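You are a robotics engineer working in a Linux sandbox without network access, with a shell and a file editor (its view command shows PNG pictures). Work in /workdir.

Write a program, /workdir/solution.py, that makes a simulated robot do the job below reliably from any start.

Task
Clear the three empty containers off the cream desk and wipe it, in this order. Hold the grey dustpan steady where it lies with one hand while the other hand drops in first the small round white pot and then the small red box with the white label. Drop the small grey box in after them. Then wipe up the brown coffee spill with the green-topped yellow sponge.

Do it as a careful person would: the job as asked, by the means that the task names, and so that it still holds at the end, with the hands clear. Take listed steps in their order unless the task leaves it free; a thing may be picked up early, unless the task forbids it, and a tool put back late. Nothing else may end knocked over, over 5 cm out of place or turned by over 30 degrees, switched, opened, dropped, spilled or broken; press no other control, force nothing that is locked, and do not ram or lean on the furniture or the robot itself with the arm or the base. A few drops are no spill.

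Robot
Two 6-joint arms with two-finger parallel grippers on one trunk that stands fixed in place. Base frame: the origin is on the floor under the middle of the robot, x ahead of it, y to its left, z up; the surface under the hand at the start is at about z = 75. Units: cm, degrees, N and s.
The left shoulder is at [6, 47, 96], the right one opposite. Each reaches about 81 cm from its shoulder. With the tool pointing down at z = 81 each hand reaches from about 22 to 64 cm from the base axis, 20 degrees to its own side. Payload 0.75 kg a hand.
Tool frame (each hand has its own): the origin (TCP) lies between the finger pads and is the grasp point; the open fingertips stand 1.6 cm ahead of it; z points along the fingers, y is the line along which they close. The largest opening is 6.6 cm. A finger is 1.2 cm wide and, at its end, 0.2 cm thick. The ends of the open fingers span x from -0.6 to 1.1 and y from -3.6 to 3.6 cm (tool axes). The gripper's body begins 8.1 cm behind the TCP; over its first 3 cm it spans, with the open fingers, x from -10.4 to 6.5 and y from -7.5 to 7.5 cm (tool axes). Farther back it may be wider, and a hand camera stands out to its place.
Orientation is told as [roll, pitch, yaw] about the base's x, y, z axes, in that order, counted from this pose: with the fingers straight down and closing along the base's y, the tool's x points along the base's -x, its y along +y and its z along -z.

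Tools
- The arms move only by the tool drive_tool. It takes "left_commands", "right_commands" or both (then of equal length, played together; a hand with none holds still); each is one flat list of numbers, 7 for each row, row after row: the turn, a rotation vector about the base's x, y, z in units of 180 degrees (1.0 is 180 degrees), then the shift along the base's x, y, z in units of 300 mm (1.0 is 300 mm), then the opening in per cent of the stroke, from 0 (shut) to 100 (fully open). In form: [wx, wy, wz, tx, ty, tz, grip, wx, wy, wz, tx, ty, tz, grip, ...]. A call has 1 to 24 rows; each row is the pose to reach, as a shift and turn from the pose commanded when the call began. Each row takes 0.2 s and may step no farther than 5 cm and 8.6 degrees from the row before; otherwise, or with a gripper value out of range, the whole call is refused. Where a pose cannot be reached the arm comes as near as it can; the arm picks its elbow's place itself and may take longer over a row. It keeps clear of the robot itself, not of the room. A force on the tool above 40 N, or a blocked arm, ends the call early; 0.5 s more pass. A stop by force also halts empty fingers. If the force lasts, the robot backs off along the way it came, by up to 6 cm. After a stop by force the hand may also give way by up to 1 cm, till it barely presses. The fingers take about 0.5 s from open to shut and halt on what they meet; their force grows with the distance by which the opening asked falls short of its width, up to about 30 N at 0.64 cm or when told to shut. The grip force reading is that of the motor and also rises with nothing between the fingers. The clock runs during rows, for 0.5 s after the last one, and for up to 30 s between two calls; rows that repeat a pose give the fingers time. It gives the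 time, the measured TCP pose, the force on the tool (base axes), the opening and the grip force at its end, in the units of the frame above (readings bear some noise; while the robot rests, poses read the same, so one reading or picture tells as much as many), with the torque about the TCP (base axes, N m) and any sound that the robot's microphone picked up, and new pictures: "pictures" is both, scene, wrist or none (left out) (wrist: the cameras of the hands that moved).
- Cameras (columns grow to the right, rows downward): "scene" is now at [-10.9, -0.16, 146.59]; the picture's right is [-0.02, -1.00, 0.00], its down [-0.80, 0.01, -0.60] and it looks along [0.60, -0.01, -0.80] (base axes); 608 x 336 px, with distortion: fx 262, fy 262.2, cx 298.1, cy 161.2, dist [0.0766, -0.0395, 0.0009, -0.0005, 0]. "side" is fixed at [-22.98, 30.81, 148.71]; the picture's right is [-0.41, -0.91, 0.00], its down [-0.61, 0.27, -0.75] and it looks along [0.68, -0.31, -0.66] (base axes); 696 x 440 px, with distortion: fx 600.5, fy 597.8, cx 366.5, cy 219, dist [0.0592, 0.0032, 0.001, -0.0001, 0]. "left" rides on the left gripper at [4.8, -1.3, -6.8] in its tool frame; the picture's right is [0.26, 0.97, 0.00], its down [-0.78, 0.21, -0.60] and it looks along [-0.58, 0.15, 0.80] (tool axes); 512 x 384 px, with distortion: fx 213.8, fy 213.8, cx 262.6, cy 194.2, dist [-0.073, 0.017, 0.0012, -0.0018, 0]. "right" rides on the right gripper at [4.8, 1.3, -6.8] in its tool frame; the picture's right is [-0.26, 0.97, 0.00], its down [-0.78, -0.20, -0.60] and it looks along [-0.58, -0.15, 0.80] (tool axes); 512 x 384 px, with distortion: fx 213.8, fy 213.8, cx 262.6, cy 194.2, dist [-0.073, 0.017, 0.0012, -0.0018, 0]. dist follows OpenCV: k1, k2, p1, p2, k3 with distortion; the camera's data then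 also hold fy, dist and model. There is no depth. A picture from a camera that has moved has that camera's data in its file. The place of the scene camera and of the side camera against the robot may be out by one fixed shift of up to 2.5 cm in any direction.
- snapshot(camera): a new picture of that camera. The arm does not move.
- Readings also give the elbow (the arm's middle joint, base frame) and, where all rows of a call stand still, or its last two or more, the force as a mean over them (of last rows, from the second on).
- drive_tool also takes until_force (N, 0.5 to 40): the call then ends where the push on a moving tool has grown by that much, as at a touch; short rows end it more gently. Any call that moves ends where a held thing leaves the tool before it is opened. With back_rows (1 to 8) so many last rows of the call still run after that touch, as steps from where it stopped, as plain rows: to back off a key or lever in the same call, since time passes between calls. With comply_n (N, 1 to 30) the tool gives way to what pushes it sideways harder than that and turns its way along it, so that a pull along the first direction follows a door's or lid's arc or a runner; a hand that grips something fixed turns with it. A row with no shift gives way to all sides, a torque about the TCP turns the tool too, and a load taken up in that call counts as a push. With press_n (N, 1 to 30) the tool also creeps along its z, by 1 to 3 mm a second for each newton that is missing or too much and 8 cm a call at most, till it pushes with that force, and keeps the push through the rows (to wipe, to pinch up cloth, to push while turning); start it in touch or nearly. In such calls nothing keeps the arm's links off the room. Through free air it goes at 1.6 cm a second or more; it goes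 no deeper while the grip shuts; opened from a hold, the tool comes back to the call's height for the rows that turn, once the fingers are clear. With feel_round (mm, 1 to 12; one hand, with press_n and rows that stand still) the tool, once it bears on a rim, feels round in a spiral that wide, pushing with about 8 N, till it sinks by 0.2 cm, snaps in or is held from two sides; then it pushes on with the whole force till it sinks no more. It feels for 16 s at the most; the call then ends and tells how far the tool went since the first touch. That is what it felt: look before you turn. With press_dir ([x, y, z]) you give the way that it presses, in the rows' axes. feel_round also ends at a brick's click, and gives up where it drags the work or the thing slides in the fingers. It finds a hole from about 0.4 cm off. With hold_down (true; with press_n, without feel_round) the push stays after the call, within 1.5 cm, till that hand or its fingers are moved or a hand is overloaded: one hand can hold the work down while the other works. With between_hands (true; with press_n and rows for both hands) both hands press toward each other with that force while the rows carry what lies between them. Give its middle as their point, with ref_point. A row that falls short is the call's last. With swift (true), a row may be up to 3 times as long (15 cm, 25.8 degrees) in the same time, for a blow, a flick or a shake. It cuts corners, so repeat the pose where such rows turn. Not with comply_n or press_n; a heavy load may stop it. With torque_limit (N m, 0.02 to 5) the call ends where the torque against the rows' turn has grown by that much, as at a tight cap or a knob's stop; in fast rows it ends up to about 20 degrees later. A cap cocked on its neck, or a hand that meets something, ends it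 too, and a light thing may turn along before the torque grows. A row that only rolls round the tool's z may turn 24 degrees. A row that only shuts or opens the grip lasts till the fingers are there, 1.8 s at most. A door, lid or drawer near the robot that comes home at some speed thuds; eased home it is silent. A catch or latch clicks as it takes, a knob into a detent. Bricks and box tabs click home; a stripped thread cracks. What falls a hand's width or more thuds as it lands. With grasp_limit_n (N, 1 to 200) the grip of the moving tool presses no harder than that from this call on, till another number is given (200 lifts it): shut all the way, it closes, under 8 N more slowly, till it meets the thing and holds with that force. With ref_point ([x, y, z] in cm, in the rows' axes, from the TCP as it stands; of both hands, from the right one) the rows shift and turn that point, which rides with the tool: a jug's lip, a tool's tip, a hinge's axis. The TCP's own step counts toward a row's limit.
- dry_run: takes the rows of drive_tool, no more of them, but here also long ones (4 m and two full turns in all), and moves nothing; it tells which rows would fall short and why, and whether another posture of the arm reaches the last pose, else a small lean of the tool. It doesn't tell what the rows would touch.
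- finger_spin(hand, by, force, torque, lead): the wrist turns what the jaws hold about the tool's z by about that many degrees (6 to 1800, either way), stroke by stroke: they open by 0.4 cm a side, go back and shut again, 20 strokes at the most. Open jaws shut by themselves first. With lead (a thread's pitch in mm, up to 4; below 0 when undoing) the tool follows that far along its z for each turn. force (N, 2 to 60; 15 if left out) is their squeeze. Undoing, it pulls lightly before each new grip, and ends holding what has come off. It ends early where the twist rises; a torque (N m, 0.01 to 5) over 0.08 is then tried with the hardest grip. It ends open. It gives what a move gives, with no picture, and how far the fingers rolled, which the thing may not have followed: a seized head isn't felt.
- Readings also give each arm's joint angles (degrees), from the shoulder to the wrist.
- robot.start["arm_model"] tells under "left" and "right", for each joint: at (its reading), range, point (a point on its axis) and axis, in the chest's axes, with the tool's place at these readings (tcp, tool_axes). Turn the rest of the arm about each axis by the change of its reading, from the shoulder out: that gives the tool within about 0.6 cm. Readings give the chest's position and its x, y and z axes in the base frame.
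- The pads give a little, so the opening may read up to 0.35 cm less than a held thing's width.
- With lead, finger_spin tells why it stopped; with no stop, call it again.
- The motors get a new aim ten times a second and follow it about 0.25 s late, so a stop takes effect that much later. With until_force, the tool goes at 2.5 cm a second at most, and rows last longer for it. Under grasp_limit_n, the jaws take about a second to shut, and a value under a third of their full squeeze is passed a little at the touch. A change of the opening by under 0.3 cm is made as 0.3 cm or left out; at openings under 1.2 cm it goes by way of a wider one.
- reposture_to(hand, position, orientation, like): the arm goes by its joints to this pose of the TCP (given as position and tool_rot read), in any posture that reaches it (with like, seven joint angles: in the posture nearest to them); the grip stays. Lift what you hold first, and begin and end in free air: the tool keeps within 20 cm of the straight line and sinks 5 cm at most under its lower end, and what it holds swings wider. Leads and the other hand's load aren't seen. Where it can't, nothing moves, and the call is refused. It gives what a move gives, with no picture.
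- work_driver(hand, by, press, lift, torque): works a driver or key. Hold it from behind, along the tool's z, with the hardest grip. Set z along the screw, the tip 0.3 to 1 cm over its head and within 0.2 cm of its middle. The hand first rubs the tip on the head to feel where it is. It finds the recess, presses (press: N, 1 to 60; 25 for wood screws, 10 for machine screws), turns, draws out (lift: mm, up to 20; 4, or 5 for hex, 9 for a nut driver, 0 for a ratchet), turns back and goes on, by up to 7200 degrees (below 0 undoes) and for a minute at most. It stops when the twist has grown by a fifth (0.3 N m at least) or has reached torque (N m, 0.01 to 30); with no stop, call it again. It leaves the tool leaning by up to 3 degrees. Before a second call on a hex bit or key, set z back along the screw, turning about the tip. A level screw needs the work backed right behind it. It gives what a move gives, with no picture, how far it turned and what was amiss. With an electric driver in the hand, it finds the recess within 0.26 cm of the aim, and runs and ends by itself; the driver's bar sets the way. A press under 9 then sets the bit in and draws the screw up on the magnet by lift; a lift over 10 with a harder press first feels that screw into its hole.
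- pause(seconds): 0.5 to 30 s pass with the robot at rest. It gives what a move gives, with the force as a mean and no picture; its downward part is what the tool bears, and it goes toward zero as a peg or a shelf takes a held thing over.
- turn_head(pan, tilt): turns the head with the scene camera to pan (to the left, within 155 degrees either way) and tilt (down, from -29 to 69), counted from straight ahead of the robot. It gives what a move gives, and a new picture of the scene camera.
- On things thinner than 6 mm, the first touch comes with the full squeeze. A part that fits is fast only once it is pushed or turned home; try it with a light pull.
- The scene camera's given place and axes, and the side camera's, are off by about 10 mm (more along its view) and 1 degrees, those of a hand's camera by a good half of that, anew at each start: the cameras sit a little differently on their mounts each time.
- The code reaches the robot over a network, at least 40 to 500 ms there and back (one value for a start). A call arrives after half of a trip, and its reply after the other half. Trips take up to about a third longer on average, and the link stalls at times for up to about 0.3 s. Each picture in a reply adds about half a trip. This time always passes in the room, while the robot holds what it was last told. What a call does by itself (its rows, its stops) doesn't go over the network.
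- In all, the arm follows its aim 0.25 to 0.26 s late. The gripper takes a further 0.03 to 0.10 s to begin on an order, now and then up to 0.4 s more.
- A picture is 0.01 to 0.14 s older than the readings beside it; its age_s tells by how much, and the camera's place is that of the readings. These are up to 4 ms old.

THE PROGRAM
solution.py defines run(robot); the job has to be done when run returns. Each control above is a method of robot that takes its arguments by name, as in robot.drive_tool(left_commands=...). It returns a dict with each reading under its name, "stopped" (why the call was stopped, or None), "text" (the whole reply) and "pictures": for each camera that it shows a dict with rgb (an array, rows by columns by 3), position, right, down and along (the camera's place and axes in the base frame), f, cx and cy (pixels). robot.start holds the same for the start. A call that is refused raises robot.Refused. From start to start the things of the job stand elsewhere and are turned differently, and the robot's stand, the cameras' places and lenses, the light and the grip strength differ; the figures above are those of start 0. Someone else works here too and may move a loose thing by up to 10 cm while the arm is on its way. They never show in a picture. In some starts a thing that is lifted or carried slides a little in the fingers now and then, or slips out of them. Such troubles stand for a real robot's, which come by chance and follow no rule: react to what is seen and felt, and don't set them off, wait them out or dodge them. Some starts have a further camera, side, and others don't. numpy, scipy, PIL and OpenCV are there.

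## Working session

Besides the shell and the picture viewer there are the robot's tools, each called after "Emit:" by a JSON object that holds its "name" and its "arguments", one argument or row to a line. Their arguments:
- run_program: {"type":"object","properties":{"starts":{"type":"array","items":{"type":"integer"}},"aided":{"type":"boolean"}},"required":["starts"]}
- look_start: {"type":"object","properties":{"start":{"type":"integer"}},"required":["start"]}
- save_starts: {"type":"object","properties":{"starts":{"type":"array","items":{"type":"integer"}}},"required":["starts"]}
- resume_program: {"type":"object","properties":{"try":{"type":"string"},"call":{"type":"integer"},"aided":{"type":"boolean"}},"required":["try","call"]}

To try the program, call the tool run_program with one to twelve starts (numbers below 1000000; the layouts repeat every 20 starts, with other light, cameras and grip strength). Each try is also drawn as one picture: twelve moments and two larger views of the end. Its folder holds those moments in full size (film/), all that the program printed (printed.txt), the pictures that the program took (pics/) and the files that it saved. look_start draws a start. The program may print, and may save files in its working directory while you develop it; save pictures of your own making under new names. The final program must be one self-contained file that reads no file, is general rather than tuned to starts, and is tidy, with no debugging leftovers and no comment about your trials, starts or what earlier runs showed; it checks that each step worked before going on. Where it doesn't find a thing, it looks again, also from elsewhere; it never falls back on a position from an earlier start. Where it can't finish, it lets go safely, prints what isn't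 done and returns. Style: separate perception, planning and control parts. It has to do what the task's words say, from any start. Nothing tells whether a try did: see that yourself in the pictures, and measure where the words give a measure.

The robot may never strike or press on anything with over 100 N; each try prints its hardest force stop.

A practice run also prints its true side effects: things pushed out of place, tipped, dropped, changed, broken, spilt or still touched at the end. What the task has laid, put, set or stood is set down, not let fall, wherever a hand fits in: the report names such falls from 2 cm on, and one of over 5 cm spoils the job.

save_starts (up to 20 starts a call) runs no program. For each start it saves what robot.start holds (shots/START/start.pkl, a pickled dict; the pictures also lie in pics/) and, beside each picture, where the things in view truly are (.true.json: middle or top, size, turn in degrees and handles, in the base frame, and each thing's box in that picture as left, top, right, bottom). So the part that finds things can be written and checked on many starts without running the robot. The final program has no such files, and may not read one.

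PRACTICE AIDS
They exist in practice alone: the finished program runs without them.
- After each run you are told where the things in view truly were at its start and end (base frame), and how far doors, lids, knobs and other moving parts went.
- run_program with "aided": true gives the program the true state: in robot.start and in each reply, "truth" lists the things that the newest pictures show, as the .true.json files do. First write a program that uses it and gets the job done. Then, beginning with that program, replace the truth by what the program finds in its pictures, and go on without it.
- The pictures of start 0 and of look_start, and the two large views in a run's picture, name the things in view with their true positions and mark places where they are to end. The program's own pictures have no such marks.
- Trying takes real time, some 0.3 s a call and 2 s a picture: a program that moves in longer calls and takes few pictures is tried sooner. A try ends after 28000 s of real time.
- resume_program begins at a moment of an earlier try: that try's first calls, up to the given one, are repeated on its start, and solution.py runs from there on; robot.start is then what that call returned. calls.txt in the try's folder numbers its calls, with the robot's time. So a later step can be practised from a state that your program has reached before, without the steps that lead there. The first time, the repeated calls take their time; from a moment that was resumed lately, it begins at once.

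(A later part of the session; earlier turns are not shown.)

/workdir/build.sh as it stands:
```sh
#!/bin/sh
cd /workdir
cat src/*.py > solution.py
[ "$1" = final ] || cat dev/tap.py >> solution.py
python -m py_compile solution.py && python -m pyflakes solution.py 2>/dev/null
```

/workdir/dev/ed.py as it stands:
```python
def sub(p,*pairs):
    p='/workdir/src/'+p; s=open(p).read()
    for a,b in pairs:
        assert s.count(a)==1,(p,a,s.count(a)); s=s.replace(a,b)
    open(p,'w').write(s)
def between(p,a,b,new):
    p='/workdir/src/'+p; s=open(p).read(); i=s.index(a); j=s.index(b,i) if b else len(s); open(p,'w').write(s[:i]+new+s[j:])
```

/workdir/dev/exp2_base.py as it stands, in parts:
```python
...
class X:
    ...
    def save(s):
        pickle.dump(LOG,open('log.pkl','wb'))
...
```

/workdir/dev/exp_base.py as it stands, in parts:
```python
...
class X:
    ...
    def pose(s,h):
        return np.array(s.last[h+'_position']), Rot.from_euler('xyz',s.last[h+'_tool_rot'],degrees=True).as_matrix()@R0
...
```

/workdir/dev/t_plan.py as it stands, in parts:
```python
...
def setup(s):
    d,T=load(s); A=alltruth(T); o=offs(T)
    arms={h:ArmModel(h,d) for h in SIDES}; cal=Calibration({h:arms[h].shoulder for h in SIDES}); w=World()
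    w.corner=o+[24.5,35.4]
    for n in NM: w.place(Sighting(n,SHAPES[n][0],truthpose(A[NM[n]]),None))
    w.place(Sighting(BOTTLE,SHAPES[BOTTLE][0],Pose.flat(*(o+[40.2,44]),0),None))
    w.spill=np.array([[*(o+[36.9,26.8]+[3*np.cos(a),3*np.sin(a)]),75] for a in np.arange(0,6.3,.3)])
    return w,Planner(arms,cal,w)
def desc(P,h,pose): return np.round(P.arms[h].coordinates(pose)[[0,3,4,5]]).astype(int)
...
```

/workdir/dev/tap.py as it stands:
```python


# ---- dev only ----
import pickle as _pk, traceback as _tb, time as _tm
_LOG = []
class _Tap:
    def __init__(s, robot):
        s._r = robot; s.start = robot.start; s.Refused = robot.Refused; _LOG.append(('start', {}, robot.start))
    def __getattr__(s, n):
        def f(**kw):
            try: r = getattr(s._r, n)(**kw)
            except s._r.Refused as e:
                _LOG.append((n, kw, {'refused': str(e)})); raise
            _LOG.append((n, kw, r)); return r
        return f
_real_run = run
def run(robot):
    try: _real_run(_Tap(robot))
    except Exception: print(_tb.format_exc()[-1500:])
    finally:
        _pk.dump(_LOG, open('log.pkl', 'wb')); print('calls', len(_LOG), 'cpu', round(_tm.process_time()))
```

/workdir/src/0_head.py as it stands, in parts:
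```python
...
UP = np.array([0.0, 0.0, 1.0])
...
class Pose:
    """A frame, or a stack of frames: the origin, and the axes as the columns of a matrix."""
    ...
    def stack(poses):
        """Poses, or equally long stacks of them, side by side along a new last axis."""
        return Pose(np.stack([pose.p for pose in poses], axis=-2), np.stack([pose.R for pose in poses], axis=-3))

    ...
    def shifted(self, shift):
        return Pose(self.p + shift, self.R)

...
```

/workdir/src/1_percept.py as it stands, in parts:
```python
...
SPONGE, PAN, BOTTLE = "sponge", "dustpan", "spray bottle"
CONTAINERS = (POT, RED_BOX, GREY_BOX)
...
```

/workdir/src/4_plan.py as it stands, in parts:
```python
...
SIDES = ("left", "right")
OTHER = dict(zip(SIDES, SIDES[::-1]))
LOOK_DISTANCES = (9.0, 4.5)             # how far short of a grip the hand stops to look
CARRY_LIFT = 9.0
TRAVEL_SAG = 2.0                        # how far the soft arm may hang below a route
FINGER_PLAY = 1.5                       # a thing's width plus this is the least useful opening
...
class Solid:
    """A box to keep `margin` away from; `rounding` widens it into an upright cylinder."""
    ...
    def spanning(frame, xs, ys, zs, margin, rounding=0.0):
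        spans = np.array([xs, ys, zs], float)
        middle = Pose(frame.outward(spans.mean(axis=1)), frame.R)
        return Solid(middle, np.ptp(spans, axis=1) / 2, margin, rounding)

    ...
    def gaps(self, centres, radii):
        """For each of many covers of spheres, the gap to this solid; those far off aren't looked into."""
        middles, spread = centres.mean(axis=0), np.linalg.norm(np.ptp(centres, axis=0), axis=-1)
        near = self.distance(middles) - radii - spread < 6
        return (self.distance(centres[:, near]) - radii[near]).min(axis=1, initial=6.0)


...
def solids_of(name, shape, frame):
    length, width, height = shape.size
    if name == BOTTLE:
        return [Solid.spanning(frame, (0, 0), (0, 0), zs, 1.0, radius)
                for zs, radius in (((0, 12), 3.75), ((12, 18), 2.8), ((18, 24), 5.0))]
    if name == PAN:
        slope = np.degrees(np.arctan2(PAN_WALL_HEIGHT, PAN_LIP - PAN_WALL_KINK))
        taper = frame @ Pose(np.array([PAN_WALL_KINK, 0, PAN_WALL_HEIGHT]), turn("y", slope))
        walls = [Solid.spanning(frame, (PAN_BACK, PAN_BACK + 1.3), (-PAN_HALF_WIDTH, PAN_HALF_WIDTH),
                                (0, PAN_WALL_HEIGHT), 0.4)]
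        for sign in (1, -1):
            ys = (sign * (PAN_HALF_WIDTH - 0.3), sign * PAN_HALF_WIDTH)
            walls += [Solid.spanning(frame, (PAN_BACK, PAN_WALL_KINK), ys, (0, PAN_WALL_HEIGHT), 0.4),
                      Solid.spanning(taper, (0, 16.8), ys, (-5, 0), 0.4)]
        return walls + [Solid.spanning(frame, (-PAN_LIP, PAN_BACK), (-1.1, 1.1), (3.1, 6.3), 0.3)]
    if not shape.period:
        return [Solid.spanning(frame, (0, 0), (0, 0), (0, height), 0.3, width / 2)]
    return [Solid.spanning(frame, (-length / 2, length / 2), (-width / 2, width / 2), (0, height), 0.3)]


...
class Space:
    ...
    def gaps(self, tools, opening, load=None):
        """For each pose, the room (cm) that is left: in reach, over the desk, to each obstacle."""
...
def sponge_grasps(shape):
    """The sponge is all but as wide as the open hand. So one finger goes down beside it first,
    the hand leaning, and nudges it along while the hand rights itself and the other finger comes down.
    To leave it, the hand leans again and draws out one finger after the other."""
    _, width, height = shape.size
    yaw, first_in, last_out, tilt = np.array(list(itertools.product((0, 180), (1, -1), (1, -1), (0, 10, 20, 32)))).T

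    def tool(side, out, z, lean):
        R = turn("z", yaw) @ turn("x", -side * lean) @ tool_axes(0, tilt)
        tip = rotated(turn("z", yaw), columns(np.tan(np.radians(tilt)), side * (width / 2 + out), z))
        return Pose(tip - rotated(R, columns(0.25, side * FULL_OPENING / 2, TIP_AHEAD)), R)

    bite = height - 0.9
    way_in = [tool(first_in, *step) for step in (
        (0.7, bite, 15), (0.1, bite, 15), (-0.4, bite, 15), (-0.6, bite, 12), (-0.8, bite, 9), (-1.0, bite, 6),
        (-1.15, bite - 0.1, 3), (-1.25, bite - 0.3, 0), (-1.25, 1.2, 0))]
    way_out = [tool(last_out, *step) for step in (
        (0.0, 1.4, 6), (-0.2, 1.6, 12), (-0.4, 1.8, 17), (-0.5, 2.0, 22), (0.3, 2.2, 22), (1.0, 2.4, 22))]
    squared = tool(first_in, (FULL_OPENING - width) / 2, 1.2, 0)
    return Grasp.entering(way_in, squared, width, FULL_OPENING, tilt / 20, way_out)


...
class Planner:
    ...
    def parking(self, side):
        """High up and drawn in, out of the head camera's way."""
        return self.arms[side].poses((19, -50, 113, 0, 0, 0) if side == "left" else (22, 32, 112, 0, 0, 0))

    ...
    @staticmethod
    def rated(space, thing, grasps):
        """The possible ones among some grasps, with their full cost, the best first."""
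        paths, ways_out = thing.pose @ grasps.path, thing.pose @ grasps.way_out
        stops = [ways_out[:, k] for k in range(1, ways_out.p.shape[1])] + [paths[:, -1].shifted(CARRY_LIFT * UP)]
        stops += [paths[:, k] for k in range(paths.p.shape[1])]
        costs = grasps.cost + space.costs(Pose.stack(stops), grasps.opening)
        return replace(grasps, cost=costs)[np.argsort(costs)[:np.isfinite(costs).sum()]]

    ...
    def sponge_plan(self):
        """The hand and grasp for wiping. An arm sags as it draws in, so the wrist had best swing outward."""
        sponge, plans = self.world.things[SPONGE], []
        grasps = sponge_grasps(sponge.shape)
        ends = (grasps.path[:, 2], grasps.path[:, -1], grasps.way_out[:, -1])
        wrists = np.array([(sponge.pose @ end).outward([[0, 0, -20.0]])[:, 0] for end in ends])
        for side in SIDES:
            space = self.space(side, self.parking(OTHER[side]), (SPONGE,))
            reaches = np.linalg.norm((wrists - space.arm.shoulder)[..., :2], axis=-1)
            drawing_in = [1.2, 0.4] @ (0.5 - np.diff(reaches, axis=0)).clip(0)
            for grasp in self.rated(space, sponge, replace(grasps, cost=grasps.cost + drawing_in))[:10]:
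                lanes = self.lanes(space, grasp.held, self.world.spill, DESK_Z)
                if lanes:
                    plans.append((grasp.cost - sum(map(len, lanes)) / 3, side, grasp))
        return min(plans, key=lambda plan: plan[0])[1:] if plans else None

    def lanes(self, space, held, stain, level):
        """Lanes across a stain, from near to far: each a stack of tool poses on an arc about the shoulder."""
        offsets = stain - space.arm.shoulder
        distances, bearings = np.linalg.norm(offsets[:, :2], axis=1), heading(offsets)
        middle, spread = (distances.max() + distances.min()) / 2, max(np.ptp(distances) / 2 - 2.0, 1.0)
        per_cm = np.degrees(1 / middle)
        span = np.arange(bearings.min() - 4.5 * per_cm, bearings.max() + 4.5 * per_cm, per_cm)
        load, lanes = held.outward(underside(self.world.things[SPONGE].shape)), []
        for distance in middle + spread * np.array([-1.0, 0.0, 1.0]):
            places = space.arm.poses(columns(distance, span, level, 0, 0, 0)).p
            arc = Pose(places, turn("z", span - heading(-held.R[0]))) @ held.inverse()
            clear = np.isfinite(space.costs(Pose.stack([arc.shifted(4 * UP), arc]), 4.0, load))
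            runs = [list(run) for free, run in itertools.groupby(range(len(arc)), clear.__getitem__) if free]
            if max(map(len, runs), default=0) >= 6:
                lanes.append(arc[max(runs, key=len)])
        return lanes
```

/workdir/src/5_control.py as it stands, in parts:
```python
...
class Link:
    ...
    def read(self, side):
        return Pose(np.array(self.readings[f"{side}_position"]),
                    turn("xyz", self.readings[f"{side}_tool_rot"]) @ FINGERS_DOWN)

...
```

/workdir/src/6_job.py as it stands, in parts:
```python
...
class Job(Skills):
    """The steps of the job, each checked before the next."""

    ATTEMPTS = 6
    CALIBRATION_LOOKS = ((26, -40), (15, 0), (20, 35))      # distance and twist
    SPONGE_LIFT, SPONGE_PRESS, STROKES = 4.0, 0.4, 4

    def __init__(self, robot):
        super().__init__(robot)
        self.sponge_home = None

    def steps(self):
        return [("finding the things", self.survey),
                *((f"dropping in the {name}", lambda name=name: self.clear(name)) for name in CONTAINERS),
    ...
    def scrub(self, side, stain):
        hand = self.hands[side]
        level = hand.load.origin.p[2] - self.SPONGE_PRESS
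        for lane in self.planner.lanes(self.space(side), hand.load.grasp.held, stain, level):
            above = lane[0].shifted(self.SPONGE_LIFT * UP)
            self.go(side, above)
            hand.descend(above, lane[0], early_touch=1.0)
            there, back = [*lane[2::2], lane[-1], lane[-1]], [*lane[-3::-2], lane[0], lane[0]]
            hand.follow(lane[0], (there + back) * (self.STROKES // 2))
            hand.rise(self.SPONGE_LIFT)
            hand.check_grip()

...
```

```bash
cd /workdir && cat > dev/t_spo.py <<'EOF'
import sys; sys.path.insert(0,'/workdir/dev')
from t_plan import *
for s in [int(a) for a in sys.argv[1:]]:
    w,P=setup(s)
    for n in CONTAINERS: w.things.pop(n)
    sp=w.things[SPONGE]
    print(s, sp.pose.p.round(1), round(sp.pose.yaw), 'corner', w.corner.round(1))
    g=sponge_grasps(sp.shape)
    for side in SIDES:
        space=P.space(side,P.parking(OTHER[side]),(SPONGE,))
        for i in range(len(g)):
            gi=g[i]
            pin=sp.pose@gi.path; pout=sp.pose@gi.way_out
            gin=space.gaps(pin,6.6); gout=space.gaps(pout,6.6); gl=space.gaps(Pose.stack([pin[-1].shifted(9*UP)]),6.6)
            if gin[-1].min()>-1:
                print(side,i,desc(P,side,pin[-1]),'in',gin.min(1).round(1),gin.argmin(1),'out',gout.min(1).round(1),gout.argmin(1)[-1], 'lift',gl.min().round(1))
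EOF
python dev/t_spo.py 15 3
```

```text
15 [59.  23.8 75. ] -101 corner [29.5 30.4]
left 0 [ 57 -77   0   0] in [-6.  -4.8 -3.8 -3.3 -2.8 -1.6 -1.3  0.6  1.4  1.8  1.7] [ 0  0  0  0  0 18 18 18  0  0  0] out [ 1.2 -1.  -1.8 -3.5 -5.2 -6.  -6.7] 0 lift 2.5
left 1 [ 57 -77  10   0] in [-5.2 -4.  -4.1 -4.  -3.9 -3.8 -1.8 -0.1  0.7  0.7  0.3] [ 0  0 18 18 18 18 18 18 18 18 18] out [-0.1 -1.7 -3.8 -4.  -4.5 -5.3 -6. ] 0 lift 2.7
left 4 [ 57 -77   0   0] in [-6.  -4.8 -3.8 -3.3 -2.8 -1.6 -1.3  0.6  1.4  1.8  1.7] [ 0  0  0  0  0 18 18 18  0  0  0] out [1.2 2.  2.6 2.4 2.  2.  2. ] 18 lift 2.5
left 5 [ 57 -77  10   0] in [-5.2 -4.  -4.1 -4.  -3.9 -3.8 -1.8 -0.1  0.7  0.7  0.3] [ 0  0 18 18 18 18 18 18 18 18 18] out [-0.1  0.7  0.4 -0.1 -0.6 -0.6 -0.5] 18 lift 2.7
left 8 [ 59 -77   0   0] in [ 4.1  3.8  2.5  2.7  2.8  2.6  2.2  1.8  1.3  0.2 -0.1] [18  0 18 18 18  0  0  0  0 18 18] out [ 1.2 -1.  -1.8 -3.5 -5.2 -6.  -6.7] 0 lift 0.1
left 9 [ 59 -78  10   0] in [ 2.1  2.6  0.1  0.2  0.3  0.8  1.1  1.   0.5 -0.5 -1. ] [18 18 18 18 18 18 18 18 18 18 18] out [-0.1 -1.7 -3.8 -4.  -4.5 -5.3 -6. ] 0 lift 0.8
left 12 [ 59 -77   0   0] in [ 4.1  3.8  2.5  2.7  2.8  2.6  2.2  1.8  1.3  0.2 -0.1] [18  0 18 18 18  0  0  0  0 18 18] out [1.2 2.  2.6 2.4 2.  2.  2. ] 18 lift 0.1
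left 13 [ 59 -78  10   0] in [ 2.1  2.6  0.1  0.2  0.3  0.8  1.1  1.   0.5 -0.5 -1. ] [18 18 18 18 18 18 18 18 18 18 18] out [-0.1  0.7  0.4 -0.1 -0.6 -0.6 -0.5] 18 lift 0.8
left 16 [ 59 102   0   0] in [ 2.4  2.9  2.2  2.3  2.4  2.6  2.3  1.8  1.4  0.1 -0.2] [18 18 18 18 18  0  0  0  0 18 18] out [1.1 2.  2.4 2.  1.6 1.6 1.7] 18 lift 0.2
left 17 [ 59 102  10   0] in [3.5 3.5 2.9 2.8 2.6 2.3 1.9 1.5 0.9 0.2 0.1] [18  0  0  0  0  0  0  0  0  0  0] out [0.9 1.7 2.3 2.8 3.1 2.8 2.2] 18 lift -0.6
left 20 [ 59 102   0   0] in [ 2.4  2.9  2.2  2.3  2.4  2.6  2.3  1.8  1.4  0.1 -0.2] [18 18 18 18 18  0  0  0  0 18 18] out [ 1.1 -1.2 -1.9 -3.4 -5.1 -5.9 -6.6] 0 lift 0.2
left 21 [ 59 102  10   0] in [3.5 3.5 2.9 2.8 2.6 2.3 1.9 1.5 0.9 0.2 0.1] [18  0  0  0  0  0  0  0  0  0  0] out [ 0.9 -0.9 -2.5 -4.1 -5.8 -6.6 -7.2] 0 lift -0.6
left 24 [ 56 103   0   0] in [-5.9 -4.7 -3.7 -3.2 -2.7 -1.9 -1.5  0.6  1.4  1.8  1.7] [ 0  0  0  0  0 18 18 18  0  0 18] out [1.1 2.  2.4 2.  1.6 1.6 1.7] 18 lift 2.5
left 25 [ 57 103  10   0] in [-6.7 -5.4 -4.4 -3.9 -3.4 -2.1 -0.8  0.4  1.   1.5  1.4] [0 0 0 0 0 0 0 0 0 0 0] out [0.9 1.7 2.3 2.8 3.1 2.8 2.2] 18 lift 2.0
left 26 [ 57 103  20   0] in [-7.5 -6.2 -5.1 -4.5 -4.1 -2.9 -1.6 -0.9  0.4  1.   0.9] [0 0 0 0 0 0 0 0 0 0 0] out [0.2 1.2 1.9 2.3 2.7 2.9 3. ] 0 lift 1.1
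left 27 [ 57 103  32   0] in [-8.3 -6.9 -5.9 -5.3 -4.8 -3.7 -2.6 -1.5 -1.1 -0.  -0.1] [0 0 0 0 0 0 0 0 0 0 0] out [-1.3  0.2  1.   1.5  1.9  2.1  2.3] 0 lift 0.0
left 28 [ 56 103   0   0] in [-5.9 -4.7 -3.7 -3.2 -2.7 -1.9 -1.5  0.6  1.4  1.8  1.7] [ 0  0  0  0  0 18 18 18  0  0 18] out [ 1.1 -1.2 -1.9 -3.4 -5.1 -5.9 -6.6] 0 lift 2.5
left 29 [ 57 103  10   0] in [-6.7 -5.4 -4.4 -3.9 -3.4 -2.1 -0.8  0.4  1.   1.5  1.4] [0 0 0 0 0 0 0 0 0 0 0] out [ 0.9 -0.9 -2.5 -4.1 -5.8 -6.6 -7.2] 0 lift 2.0
left 30 [ 57 103  20   0] in [-7.5 -6.2 -5.1 -4.5 -4.1 -2.9 -1.6 -0.9  0.4  1.   0.9] [0 0 0 0 0 0 0 0 0 0 0] out [ 0.2 -1.4 -3.2 -4.7 -6.3 -7.1 -7.8] 0 lift 1.1
left 31 [ 57 103  32   0] in [-8.3 -6.9 -5.9 -5.3 -4.8 -3.7 -2.6 -1.5 -1.1 -0.  -0.1] [0 0 0 0 0 0 0 0 0 0 0] out [-1.3 -2.5 -4.1 -5.4 -6.9 -7.6 -8.3] 0 lift 0.0
3 [54.  20.8 75. ] -163 corner [24.5 30.4]
left 0 [  54 -135    0    0] in [-1.   0.1  0.7  1.   1.2  1.6  1.9  2.2  2.5  2.7  2.6] [0 0 0 0 0 0 0 0 0 0 0] out [ 2.3  1.9  1.4  0.8 -0.2 -0.8 -1.3] 0 lift 3.2
left 1 [  54 -135   10    0] in [-3.7 -2.3 -1.3 -0.8 -0.8 -0.3  0.7  1.4  1.7  1.9  1.8] [ 0  0  0  0 18 18 18  0  0  0  0] out [ 1.5  0.6 -0.6 -1.  -2.3 -2.9 -3.4] 0 lift 2.6
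left 4 [  54 -135    0    0] in [-1.   0.1  0.7  1.   1.2  1.6  1.9  2.2  2.5  2.7  2.6] [0 0 0 0 0 0 0 0 0 0 0] out [2.3 2.8 2.1 1.4 0.6 0.4 0.3] 0 lift 3.2
left 5 [  54 -135   10    0] in [-3.7 -2.3 -1.3 -0.8 -0.8 -0.3  0.7  1.4  1.7  1.9  1.8] [ 0  0  0  0 18 18 18  0  0  0  0] out [ 1.5  2.   1.6  0.9  0.2  0.1 -0. ] 0 lift 2.6
left 8 [  56 -133    0    0] in [1.9 1.7 1.6 1.7 1.8 2.2 2.6 2.7 2.4 2.1 2. ] [0 0 0 0 0 0 0 0 0 0 0] out [ 2.3  1.9  1.4  0.8 -0.2 -0.8 -1.3] 0 lift 2.9
left 9 [  56 -133   10    0] in [1.4 1.2 1.1 1.2 1.2 1.6 2.  1.9 1.6 1.3 0.9] [ 0  0  0  0  0  0  0  0  0  0 18] out [ 1.5  0.6 -0.6 -1.  -2.3 -2.9 -3.4] 0 lift 1.4
left 12 [  56 -133    0    0] in [1.9 1.7 1.6 1.7 1.8 2.2 2.6 2.7 2.4 2.1 2. ] [0 0 0 0 0 0 0 0 0 0 0] out [2.3 2.8 2.1 1.4 0.6 0.4 0.3] 0 lift 2.9
left 13 [  56 -133   10    0] in [1.4 1.2 1.1 1.2 1.2 1.6 2.  1.9 1.6 1.3 0.9] [ 0  0  0  0  0  0  0  0  0  0 18] out [ 1.5  2.   1.6  0.9  0.2  0.1 -0. ] 0 lift 1.4
left 16 [56 47  0  0] in [4.6 4.1 2.6 2.9 3.2 3.1 2.9 2.6 2.3 2.  1.9] [ 0  0 18 18 18  0  0  0  0  0  0] out [2.2 2.7 3.1 2.5 1.4 0.9 0.6] 18 lift 2.8
left 17 [56 47 10  0] in [3.8 3.9 2.3 2.7 3.1 3.6 3.4 3.2 2.9 2.7 2.6] [18  0 18 18 18  0  0  0  0  0  0] out [2.8 3.2 3.6 2.4 1.  0.6 0.3] 18 lift 3.5
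left 18 [56 47 20  0] in [3.1 2.5 1.9 1.9 2.  2.5 3.  3.5 3.3 3.1 3. ] [0 0 0 0 0 0 0 0 0 0 0] out [3.2 3.3 2.4 1.6 0.9 0.8 0.6] 18 lift 4.0
left 19 [56 47 32  0] in [2.1 1.6 1.1 1.2 1.3 1.8 2.3 2.8 3.3 3.3 3.1] [0 0 0 0 0 0 0 0 0 0 0] out [3.4 2.5 1.6 0.9 0.2 0.1 0. ] 0 lift 4.3
left 20 [56 47  0  0] in [4.6 4.1 2.6 2.9 3.2 3.1 2.9 2.6 2.3 2.  1.9] [ 0  0 18 18 18  0  0  0  0  0  0] out [ 2.2  1.8  1.3  0.6 -0.8 -1.  -1.6] 0 lift 2.8
left 21 [56 47 10  0] in [3.8 3.9 2.3 2.7 3.1 3.6 3.4 3.2 2.9 2.7 2.6] [18  0 18 18 18  0  0  0  0  0  0] out [2.8 2.5 2.  1.6 1.1 0.8 0.4] 0 lift 3.5
left 22 [56 47 20  0] in [3.1 2.5 1.9 1.9 2.  2.5 3.  3.5 3.3 3.1 3. ] [0 0 0 0 0 0 0 0 0 0 0] out [3.2 2.9 2.5 2.2 1.8 1.6 1.4] 0 lift 4.0
left 23 [56 47 32  0] in [2.1 1.6 1.1 1.2 1.3 1.8 2.3 2.8 3.3 3.3 3.1] [0 0 0 0 0 0 0 0 0 0 0] out [3.4 3.1 2.9 2.6 2.3 2.1 2. ] 0 lift 4.3
left 24 [54 45  0  0] in [-1.3 -0.2  0.5  0.8  1.   1.5  1.8  2.1  2.4  2.6  2.5] [0 0 0 0 0 0 0 0 0 0 0] out [2.2 2.7 3.1 2.5 1.4 0.9 0.6] 18 lift 3.4
left 25 [54 45 10  0] in [1.4 1.9 1.6 1.7 1.9 2.2 2.5 2.8 3.  3.2 3.1] [0 0 0 0 0 0 0 0 0 0 0] out [2.8 3.2 3.6 2.4 1.  0.6 0.3] 18 lift 4.0
left 26 [54 45 20  0] in [3.  2.7 2.2 2.3 2.4 2.7 3.  3.2 3.4 3.5 3.4] [0 0 0 0 0 0 0 0 0 0 0] out [3.2 3.3 2.4 1.6 0.9 0.8 0.6] 18 lift 4.5
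left 27 [54 45 32  0] in [3.7 3.2 2.6 2.7 2.8 3.  3.2 3.4 3.6 3.3 3.2] [0 0 0 0 0 0 0 0 0 0 0] out [3.4 2.5 1.6 0.9 0.2 0.1 0. ] 0 lift 4.3
left 28 [54 45  0  0] in [-1.3 -0.2  0.5  0.8  1.   1.5  1.8  2.1  2.4  2.6  2.5] [0 0 0 0 0 0 0 0 0 0 0] out [ 2.2  1.8  1.3  0.6 -0.8 -1.  -1.6] 0 lift 3.4
left 29 [54 45 10  0] in [1.4 1.9 1.6 1.7 1.9 2.2 2.5 2.8 3.  3.2 3.1] [0 0 0 0 0 0 0 0 0 0 0] out [2.8 2.5 2.  1.6 1.1 0.8 0.4] 0 lift 4.0
left 30 [54 45 20  0] in [3.  2.7 2.2 2.3 2.4 2.7 3.  3.2 3.4 3.5 3.4] [0 0 0 0 0 0 0 0 0 0 0] out [3.2 2.9 2.5 2.2 1.8 1.6 1.4] 0 lift 4.5
left 31 [54 45 32  0] in [3.7 3.2 2.6 2.7 2.8 3.  3.2 3.4 3.6 3.3 3.2] [0 0 0 0 0 0 0 0 0 0 0] out [3.4 3.1 2.9 2.6 2.3 2.1 2. ] 0 lift 4.3
```

```bash
cd /workdir && python - <<'EOF'
import sys; sys.path.insert(0,'dev')
from ed import *
sub('4_plan.py',
('''        return [Solid.spanning(frame, (0, 0), (0, 0), zs, 1.0, radius)
                for zs, radius in (((0, 12), 3.75), ((12, 18), 2.8), ((18, 24), 5.0))]''',
'''        return [Solid.spanning(frame, (0, 0), (0, 0), zs, 1.0, radius)
                for zs, radius in (((0, 12), 3.75), ((12, 18), 2.8), ((18, 24), 4.2))]'''),
('''    def rated(space, thing, grasps):''','''    def rated(space, thing, grasps, lift=CARRY_LIFT):'''),
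('''[paths[:, -1].shifted(CARRY_LIFT * UP)]''','''[paths[:, -1].shifted(lift * UP)]'''),
('''CARRY_LIFT = 9.0\n''','''CARRY_LIFT, SPONGE_LIFT = 9.0, 4.0\n'''),
('''self.rated(space, sponge, replace(grasps, cost=grasps.cost + drawing_in))[:10]''','''self.rated(space, sponge, replace(grasps, cost=grasps.cost + drawing_in), SPONGE_LIFT)[:10]'''),
('''arc.shifted(4 * UP)''','''arc.shifted(SPONGE_LIFT * UP)'''),
('''(0, 10, 20, 32)))).T''','''(0, 6, 12, 20, 32)))).T'''),
)
s=open('src/6_job.py').read()
s=s.replace('SPONGE_LIFT, SPONGE_PRESS, STROKES = 4.0, 0.4, 4','SPONGE_PRESS, STROKES = 0.4, 4').replace('self.SPONGE_LIFT','SPONGE_LIFT')
open('src/6_job.py','w').write(s)
EOF
time python dev/t_plan.py | grep -o '^[0-9]* hold [a-z]*\|| spo.*\|!!!.*' | paste - -
```

```text
0 hold right	| spo left c0.7 [48 32  0  0] 16 [-8, 5, -8, 5, -8, 6]
1 hold right	| spo left c0.5 [56  7  0  0] 16 [-7, 4, -7, 4, -7, 5]
3 hold right	| spo left c1.9 [56 47 20  0] 17 [-8, 4, -8, 4]
4 hold right	| spo left c9.5 [45 57  0  0] 13 [-8, 7, -8, 7, -8, 7]
5 hold right	| spo left c6.1 [ 58 -69   0   0] 16 [-8, 7, -8, 7, -8, 7]
6 hold left	| spo left c0.8 [52 -4  0  0] 11 [-7, 5, -7, 6, -7, 7]
7 hold right	| spo left c4.2 [ 52 -54   0   0] 14 [-8, 7, -8, 7, -8, 7]
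8 hold left	| spo left c2.7 [ 53 -19   6   0] 20 [-7, 6, -7, 6, -7, 6]
9 hold right	| spo left c0.1 [53 15  0  0] 16 [-8, 7, -8, 7, -8, 7]
10 hold left	| spo left c2.8 [ 60 -22  12   0] 17 [-7, 3, -7, 4, -7, 5]
11 hold right	| spo left c6.6 [53 86 20  0] 20 [-8, 4, -8, 4]
12 hold right	| spo left c5.7 [ 55 -71   0   0] 16 [-7, 5, -7, 6, -7, 7]
13 hold right	| spo left c0.7 [ 51 -47   0   0] 12 [-8, 7, -8, 7, -8, 7]
14 hold left	| spo left c2.9 [ 54 -38   0   0] 9 [-7, 5, -7, 6, -7, 7]
15 hold right	| spo left c9.1 [ 59 -77   0   0] 21 [-7, 4, -7, 4, -7, 5]
16 hold right	| spo left c1.7 [51 68  0  0] 13 [-8, 5, -8, 5, -8, 6]
17 hold right	| spo left c4.2 [ 52 -54   0   0] 14 [-7, 5, -7, 6, -7, 7]
18 hold right	| spo left c1.2 [ 46 -68   0   0] 21 [-8, 5, -8, 5, -8, 6]
19 hold right	| spo left c3.7 [ 58 -33   6   0] 16 [-7, 4, -7, 5, -7, 6]
real	1m15.277s
user	2m19.218s
sys	0m4.635s
```

```bash
cd /workdir && ls shots/15/pics shots/3/pics; python - <<'EOF'
from PIL import Image
import glob
ims=[]
for s in (15,3,0,11):
    f=glob.glob(f'/workdir/shots/{s}/pics/*side.png') or glob.glob(f'/workdir/shots/{s}/pics/*scene.png')
    im=Image.open(f[0]).convert('RGB'); print(f, im.size); ims.append(im)
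W=Image.new('RGB',(1392,880))
for i,im in enumerate(ims): W.paste(im,((i%2)*696,(i//2)*440))
W.save('/workdir/view/a.png')
EOF
```

```text
shots/15/pics:
000_left.json
000_left.png
000_left.true.json
000_right.json
000_right.png
000_right.true.json
000_scene.json
000_scene.png
000_scene.true.json
000_side.json
000_side.png
000_side.true.json

shots/3/pics:
000_left.json
000_left.png
000_left.true.json
000_right.json
000_right.png
000_right.true.json
000_scene.json
000_scene.png
000_scene.true.json
000_side.json
000_side.png
000_side.true.json
['/workdir/shots/15/pics/000_side.png'] (696, 440)
['/workdir/shots/3/pics/000_side.png'] (696, 440)
['/workdir/shots/0/pics/000_side.png'] (696, 440)
['/workdir/shots/11/pics/000_side.png'] (696, 440)
```

View /workdir/view/a.png

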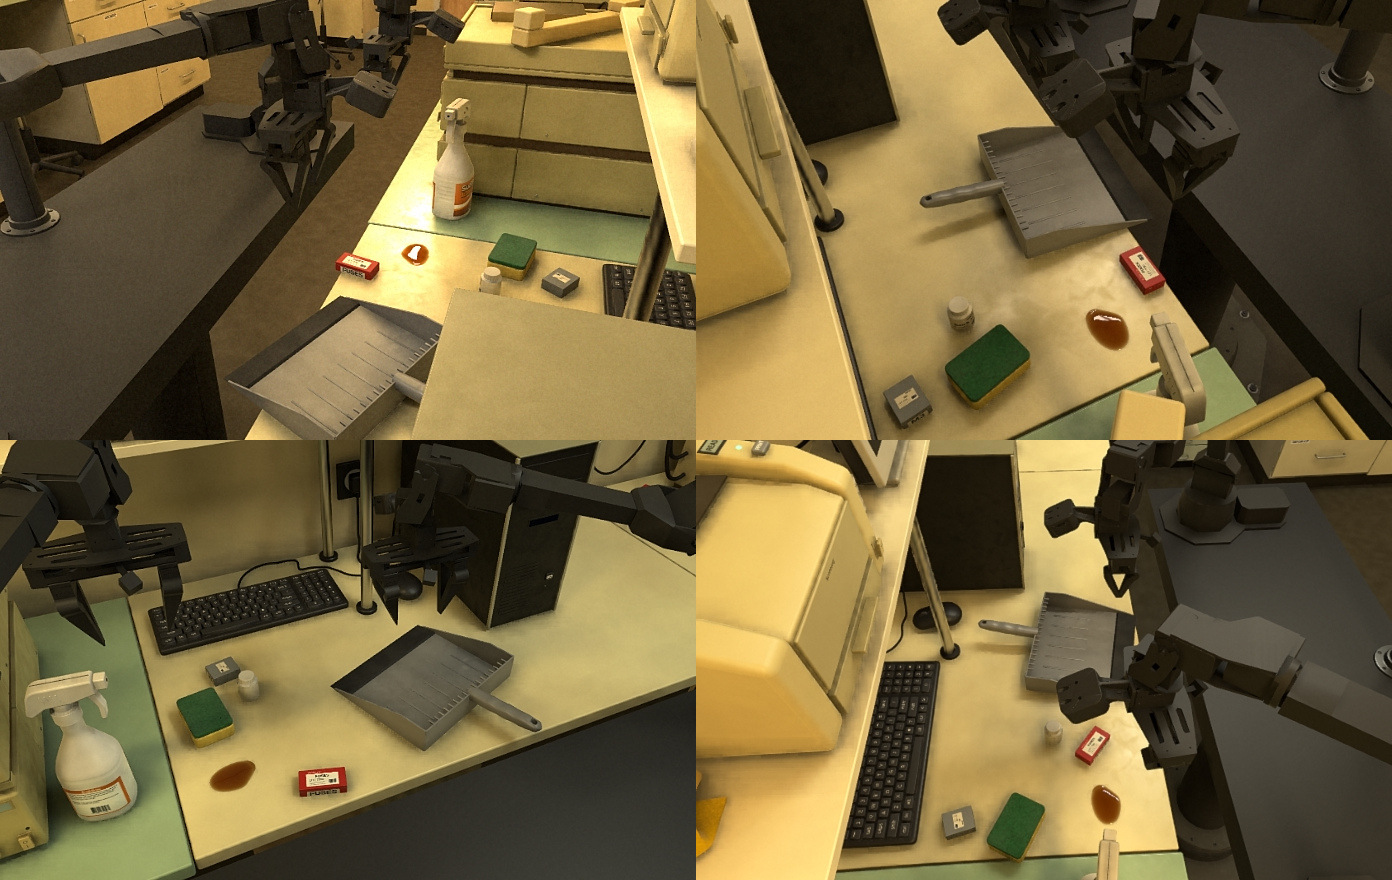

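```bash
cd /workdir && ./build.sh
```

```text
(no output)
```

Emit:
{"name": "run_program", "arguments": {
  "starts": [1,3,6,8],
  "aided": true
}}

```text
start 1: the program ran to its end; ended at 334 s after 203 calls; force stops 0; side effects: sponge tipped; sponge is still touched; sponge was dropped, not set down; picture: runs/012_start1/film.png
truly, at the start (base frame, cm): dustpan middle [33.8, -19.6, 78.2], turned 47.0 degrees; tablet pot middle [58.3, 11.1, 77.5], turned 70.0 degrees; spare parts box middle [33.2, 10.7, 75.9], turned -99.0 degrees; washer box middle [65.7, 13.7, 76.0], turned -36.0 degrees; sponge middle [55.0, 20.4, 76.6]; alcohol spray bottle trigger middle [44.7, 35.5, 94.5], turned to -0.0 degrees (shut 0.0, open 20.0); alcohol spray bottle middle [45.2, 38.5, 87.0], turned 80.0 degrees; degasser power switch middle [40.0, 49.9, 104.9], turned to -7.0 degrees (shut -7.0, open 7.0); short stack detector power switch middle [40.0, 49.0, 91.8], turned to -7.0 degrees (shut -7.0, open 7.0); short stack detector zero key middle [40.3, 53.0, 93.6], slid to -0.0 (shut 0.0, open 0.3); short stack detector lamp key middle [40.3, 53.0, 91.4], slid to -0.0 (shut 0.0, open 0.3); short stack pump power switch middle [40.0, 49.0, 78.2], turned to -7.0 degrees (shut -7.0, open 7.0); short stack pump test key middle [40.3, 53.0, 80.0], slid to -0.0 (shut 0.0, open 0.3); short stack pump run key middle [40.3, 53.0, 77.8], slid to -0.0 (shut 0.0, open 0.3); printer power switch middle [71.1, 4.5, 119.8], turned to 7.0 degrees (shut -7.0, open 7.0)
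truly, at the end (base frame, cm): dustpan middle [33.5, -19.8, 78.2], turned 48.0 degrees; tablet pot middle [37.7, -12.5, 77.9], turned 42.0 degrees; spare parts box middle [31.1, -13.7, 76.3], turned -53.0 degrees; washer box middle [40.2, -16.2, 76.4], turned -65.0 degrees; sponge middle [10.9, 17.9, 7.8]; alcohol spray bottle trigger middle [44.7, 35.5, 94.5], turned to -0.0 degrees (shut 0.0, open 20.0); short stack detector power switch middle [40.0, 49.0, 91.8], turned to -7.0 degrees (shut -7.0, open 7.0); alcohol spray bottle middle [45.2, 38.5, 87.0], turned 80.0 degrees; computer power key middle [55.9, -44.5, 85.0], slid to -0.0 (shut 0.0, open 0.3)
truly, parts that move: alcohol spray bottle trigger turns from 0 (shut) to 20 (open) degrees: -0 at the start, -0 to -0 on the way, -0 at the end; degasser power switch turns from -7 (shut) to 7 (open) degrees: -7 at the start, -7 to -7 on the way, -7 at the end; short stack detector power switch turns from -7 (shut) to 7 (open) degrees: -7 at the start, -7 to -7 on the way, -7 at the end; short stack detector zero key slides from 0 (shut) to 3 (open) mm: -0 at the start, -0 to -0 on the way, -0 at the end; short stack detector lamp key slides from 0 (shut) to 3 (open) mm: -0 at the start, -0 to -0 on the way, -0 at the end; short stack pump power switch turns from -7 (shut) to 7 (open) degrees: -7 at the start, -7 to -7 on the way, -7 at the end; short stack pump test key slides from 0 (shut) to 3 (open) mm: -0 at the start, -0 to -0 on the way, -0 at the end; short stack pump run key slides from 0 (shut) to 3 (open) mm: -0 at the start, -0 to -0 on the way, -0 at the end
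Not done: wiping up the spill (the sponge can't be found).
calls 204 cpu 20

start 3: the program ran to its end; ended at 133 s after 61 calls; force stops 0; side effects: sponge was laid on the spill, not wiped over it; picture: runs/012_start3/film.png
truly, at the start (base frame, cm): dustpan middle [37.2, -5.8, 78.2], turned 176.0 degrees; tablet pot middle [54.8, 12.4, 77.5], turned -176.0 degrees; spare parts box middle [28.1, 15.8, 75.9], turned -88.0 degrees; washer box middle [64.7, 20.6, 76.0], turned -169.0 degrees; sponge middle [54.0, 20.8, 76.6]; alcohol spray bottle trigger middle [39.7, 35.5, 94.5], turned to -0.0 degrees (shut 0.0, open 20.0); degasser power switch middle [35.0, 49.9, 104.9], turned to -7.0 degrees (shut -7.0, open 7.0); alcohol spray bottle middle [40.2, 38.5, 87.0], turned 80.0 degrees; short stack detector power switch middle [35.0, 49.0, 91.8], turned to -7.0 degrees (shut -7.0, open 7.0); short stack detector zero key middle [35.3, 53.0, 93.6], slid to -0.0 (shut 0.0, open 0.3); short stack detector lamp key middle [35.3, 53.0, 91.4], slid to -0.0 (shut 0.0, open 0.3); printer power switch middle [66.1, 4.5, 119.8], turned to 7.0 degrees (shut -7.0, open 7.0); short stack pump power switch middle [35.0, 49.0, 78.2], turned to -7.0 degrees (shut -7.0, open 7.0); desk drawer middle [45.3, 0.5, 61.0], slid to 0.0 (shut 0.0, open 30.0); short stack pump test key middle [35.3, 53.0, 80.0], slid to -0.0 (shut 0.0, open 0.3); short stack pump run key middle [35.3, 53.0, 77.8], slid to -0.0 (shut 0.0, open 0.3)
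truly, at the end (base frame, cm): dustpan middle [37.2, -5.8, 78.2], turned 176.0 degrees; tablet pot middle [54.8, 12.4, 77.5], turned -176.0 degrees; spare parts box middle [28.1, 15.8, 75.9], turned -88.0 degrees; washer box middle [64.7, 20.6, 76.0], turned -169.0 degrees; sponge middle [54.0, 20.8, 76.6]; alcohol spray bottle trigger middle [39.7, 35.5, 94.5], turned to -0.0 degrees (shut 0.0, open 20.0); short stack detector power switch middle [35.0, 49.0, 91.8], turned to -7.0 degrees (shut -7.0, open 7.0); alcohol spray bottle middle [40.2, 38.5, 87.0], turned 80.0 degrees; computer power key middle [50.9, -44.5, 85.0], slid to -0.0 (shut 0.0, open 0.3); short stack detector door middle [36.1, 68.3, 95.1], turned to 0.0 degrees (shut 0.0, open 115.0)
truly, parts that move: alcohol spray bottle trigger turns from 0 (shut) to 20 (open) degrees: -0 at the start, -0 to -0 on the way, -0 at the end; degasser power switch turns from -7 (shut) to 7 (open) degrees: -7 at the start, -7 to -7 on the way, -7 at the end; short stack detector power switch turns from -7 (shut) to 7 (open) degrees: -7 at the start, -7 to -7 on the way, -7 at the end; short stack detector zero key slides from 0 (shut) to 3 (open) mm: -0 at the start, -0 to -0 on the way, -0 at the end; short stack detector lamp key slides from 0 (shut) to 3 (open) mm: -0 at the start, -0 to -0 on the way, -0 at the end; printer power switch turns from -7 (shut) to 7 (open) degrees: 7 at the start, 7 to 7 on the way, 7 at the end; short stack pump power switch turns from -7 (shut) to 7 (open) degrees: -7 at the start, -7 to -7 on the way, -7 at the end; desk drawer slides from 0 (shut) to 300 (open) mm: 0 at the start, 0 to 0 on the way, 0 at the end
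Setback: the dustpan is not where it was.
Setback: the dustpan is not where it was.
Setback: the dustpan is not where it was.
Setback: the dustpan is not where it was.
Setback: the dustpan is not where it was.
Setback: the dustpan is not where it was.
Not done: dropping in the white pot, dropping in the red box, dropping in the grey box, wiping up the spill (too many setbacks).
calls 62 cpu 37

start 6: the program ran to its end; ended at 261 s after 201 calls; force stops 0; side effects: sponge is still touched; sponge was laid on the spill, not wiped over it; picture: runs/012_start6/film.png
truly, at the start (base frame, cm): dustpan middle [39.7, -15.9, 78.2], turned -12.0 degrees; tablet pot middle [42.5, 8.6, 77.5], turned -20.0 degrees; spare parts box middle [33.7, 5.5, 75.9], turned 23.0 degrees; washer box middle [61.7, 4.3, 76.0], turned -164.0 degrees; sponge middle [50.6, 20.5, 76.6]; alcohol spray bottle trigger middle [39.7, 30.5, 94.5], turned to -0.0 degrees (shut 0.0, open 20.0); alcohol spray bottle middle [40.2, 33.5, 87.0], turned 80.0 degrees; degasser power switch middle [35.0, 44.9, 104.9], turned to -7.0 degrees (shut -7.0, open 7.0); short stack detector power switch middle [35.0, 44.0, 91.8], turned to -7.0 degrees (shut -7.0, open 7.0); short stack detector zero key middle [35.3, 48.0, 93.6], slid to -0.0 (shut 0.0, open 0.3); short stack detector lamp key middle [35.3, 48.0, 91.4], slid to -0.0 (shut 0.0, open 0.3); short stack pump power switch middle [35.0, 44.0, 78.2], turned to -7.0 degrees (shut -7.0, open 7.0); short stack pump test key middle [35.3, 48.0, 80.0], slid to -0.0 (shut 0.0, open 0.3); short stack pump run key middle [35.3, 48.0, 77.8], slid to -0.0 (shut 0.0, open 0.3); spare leak tray middle [59.1, 53.0, 110.9], turned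 -129.0 degrees; printer power switch middle [66.1, -0.5, 119.8], turned to 7.0 degrees (shut -7.0, open 7.0)
truly, at the end (base frame, cm): dustpan middle [39.8, -15.5, 78.2], turned -11.0 degrees; tablet pot middle [49.1, -7.4, 77.9], turned -77.0 degrees; spare parts box middle [43.7, -8.8, 76.3], turned -49.0 degrees; washer box middle [42.5, -12.3, 77.5], turned 139.0 degrees; sponge middle [17.9, 31.9, 112.1]; alcohol spray bottle trigger middle [39.7, 30.5, 94.5], turned to -0.0 degrees (shut 0.0, open 20.0); alcohol spray bottle middle [40.2, 33.5, 87.0], turned 80.0 degrees; short stack detector door middle [36.0, 63.3, 95.1], turned to 0.0 degrees (shut 0.0, open 115.0); short stack pump power switch middle [35.0, 44.0, 78.2], turned to -7.0 degrees (shut -7.0, open 7.0); computer power key middle [50.9, -49.5, 85.0], slid to -0.0 (shut 0.0, open 0.3)
truly, parts that move: alcohol spray bottle trigger turns from 0 (shut) to 20 (open) degrees: -0 at the start, -0 to -0 on the way, -0 at the end; degasser power switch turns from -7 (shut) to 7 (open) degrees: -7 at the start, -7 to -7 on the way, -7 at the end; short stack detector power switch turns from -7 (shut) to 7 (open) degrees: -7 at the start, -7 to -7 on the way, -7 at the end; short stack detector zero key slides from 0 (shut) to 3 (open) mm: -0 at the start, -0 to -0 on the way, -0 at the end; short stack detector lamp key slides from 0 (shut) to 3 (open) mm: -0 at the start, -0 to -0 on the way, -0 at the end; short stack pump power switch turns from -7 (shut) to 7 (open) degrees: -7 at the start, -7 to -7 on the way, -7 at the end; short stack pump test key slides from 0 (shut) to 3 (open) mm: -0 at the start, -0 to -0 on the way, -0 at the end; short stack pump run key slides from 0 (shut) to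 3 (open) mm: -0 at the start, -0 to -0 on the way, -0 at the end
Setback: the white pot is not where it was.
Setback: stopped in row 6 (left hand): the held thing left the tool; the commanded pose is now the measured one.
Setback: stopped in row 4 (left hand): the held thing left the tool; the commanded pose is now the measured one.
Setback: stopped in row 1 (left hand): the held thing left the tool; the commanded pose is now the measured one.
Setback: stopped in row 3 (left hand): the held thing left the tool; the commanded pose is now the measured one.
Not done: wiping up the spill (no hand can wipe with the sponge).
calls 202 cpu 24

start 8: the program ran to its end; ended at 209 s after 147 calls; force stops 0; side effects: sponge was laid on the spill, not wiped over it; picture: runs/012_start8/film.png
truly, at the start (base frame, cm): dustpan middle [38.4, -21.5, 78.2], turned -86.0 degrees; tablet pot middle [45.5, 3.7, 77.5], turned -131.0 degrees; spare parts box middle [27.2, 2.3, 75.9], turned -138.0 degrees; washer box middle [59.9, -4.1, 76.0], turned 87.0 degrees; sponge middle [47.4, 14.1, 76.6]; alcohol spray bottle trigger middle [34.7, 25.5, 94.5], turned to -0.0 degrees (shut 0.0, open 20.0); alcohol spray bottle middle [35.2, 28.5, 87.0], turned 80.0 degrees; degasser power switch middle [30.0, 39.9, 104.9], turned to -7.0 degrees (shut -7.0, open 7.0); short stack detector power switch middle [30.0, 39.0, 91.8], turned to -7.0 degrees (shut -7.0, open 7.0); printer power switch middle [61.1, -5.5, 119.8], turned to 7.0 degrees (shut -7.0, open 7.0); short stack detector zero key middle [30.3, 43.0, 93.6], slid to -0.0 (shut 0.0, open 0.3); short stack detector lamp key middle [30.3, 43.0, 91.4], slid to -0.0 (shut 0.0, open 0.3); spare parts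 box middle [70.0, -14.5, 118.5], turned -90.0 degrees; printer paper tray middle [70.3, 6.5, 117.4], slid to 0.0 (shut 0.0, open 17.0); short stack pump power switch middle [30.0, 39.0, 78.2], turned to -7.0 degrees (shut -7.0, open 7.0); computer mouse middle [66.0, -33.5, 76.9], turned -80.0 degrees
truly, at the end (base frame, cm): dustpan middle [38.5, -21.6, 78.2], turned -87.0 degrees; tablet pot middle [30.9, -28.6, 77.9], turned 174.0 degrees; spare parts box middle [38.8, -24.8, 76.3], turned -134.0 degrees; washer box middle [59.9, -4.1, 76.0], turned 87.0 degrees; sponge middle [47.4, 14.1, 76.6]; degasser power switch middle [30.0, 39.9, 104.9], turned to -7.0 degrees (shut -7.0, open 7.0); short stack detector power switch middle [30.0, 39.0, 91.8], turned to -7.0 degrees (shut -7.0, open 7.0); alcohol spray bottle trigger middle [34.7, 25.5, 94.5], turned to -0.0 degrees (shut 0.0, open 20.0); short stack detector door middle [31.1, 58.3, 95.1], turned to 0.0 degrees (shut 0.0, open 115.0); alcohol spray bottle middle [35.2, 28.5, 87.0], turned 80.0 degrees; short stack pump power switch middle [30.0, 39.0, 78.2], turned to -7.0 degrees (shut -7.0, open 7.0); spare leak tray middle [54.1, 48.0, 110.9], turned -129.0 degrees; computer power key middle [45.9, -54.5, 85.0], slid to -0.0 (shut 0.0, open 0.3); interface board case middle [46.0, 62.5, 108.5], turned -86.0 degrees; short stack pump door middle [31.1, 58.3, 81.8], turned to 0.0 degrees (shut 0.0, open 115.0)
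truly, parts that move: alcohol spray bottle trigger turns from 0 (shut) to 20 (open) degrees: -0 at the start, -0 to -0 on the way, -0 at the end; degasser power switch turns from -7 (shut) to 7 (open) degrees: -7 at the start, -7 to -7 on the way, -7 at the end; short stack detector power switch turns from -7 (shut) to 7 (open) degrees: -7 at the start, -7 to -7 on the way, -7 at the end; printer power switch turns from -7 (shut) to 7 (open) degrees: 7 at the start, 7 to 7 on the way, 7 at the end; short stack detector zero key slides from 0 (shut) to 3 (open) mm: -0 at the start, -0 to -0 on the way, -0 at the end; short stack detector lamp key slides from 0 (shut) to 3 (open) mm: -0 at the start, -0 to -0 on the way, -0 at the end; printer paper tray slides from 0 (shut) to 170 (open) mm: 0 at the start, 0 to 0 on the way, 0 at the end; short stack pump power switch turns from -7 (shut) to 7 (open) degrees: -7 at the start, -7 to -7 on the way, -7 at the end
Setback: the grey box is not where it was.
Setback: the grey box is not where it was.
Setback: the grey box is not where it was.
Setback: the grey box is not where it was.
Setback: the grey box is not where it was.
Setback: the grey box is not where it was.
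Not done: dropping in the grey box, wiping up the spill (too many setbacks).
calls 148 cpu 23
```

```bash
ls /workdir/runs
```

```text
002_start0
003_start0
004_start0
005_start0
006_start0
008_start5
009_start0
010_start0
011_start0
012_start1
012_start3
012_start6
012_start8
```

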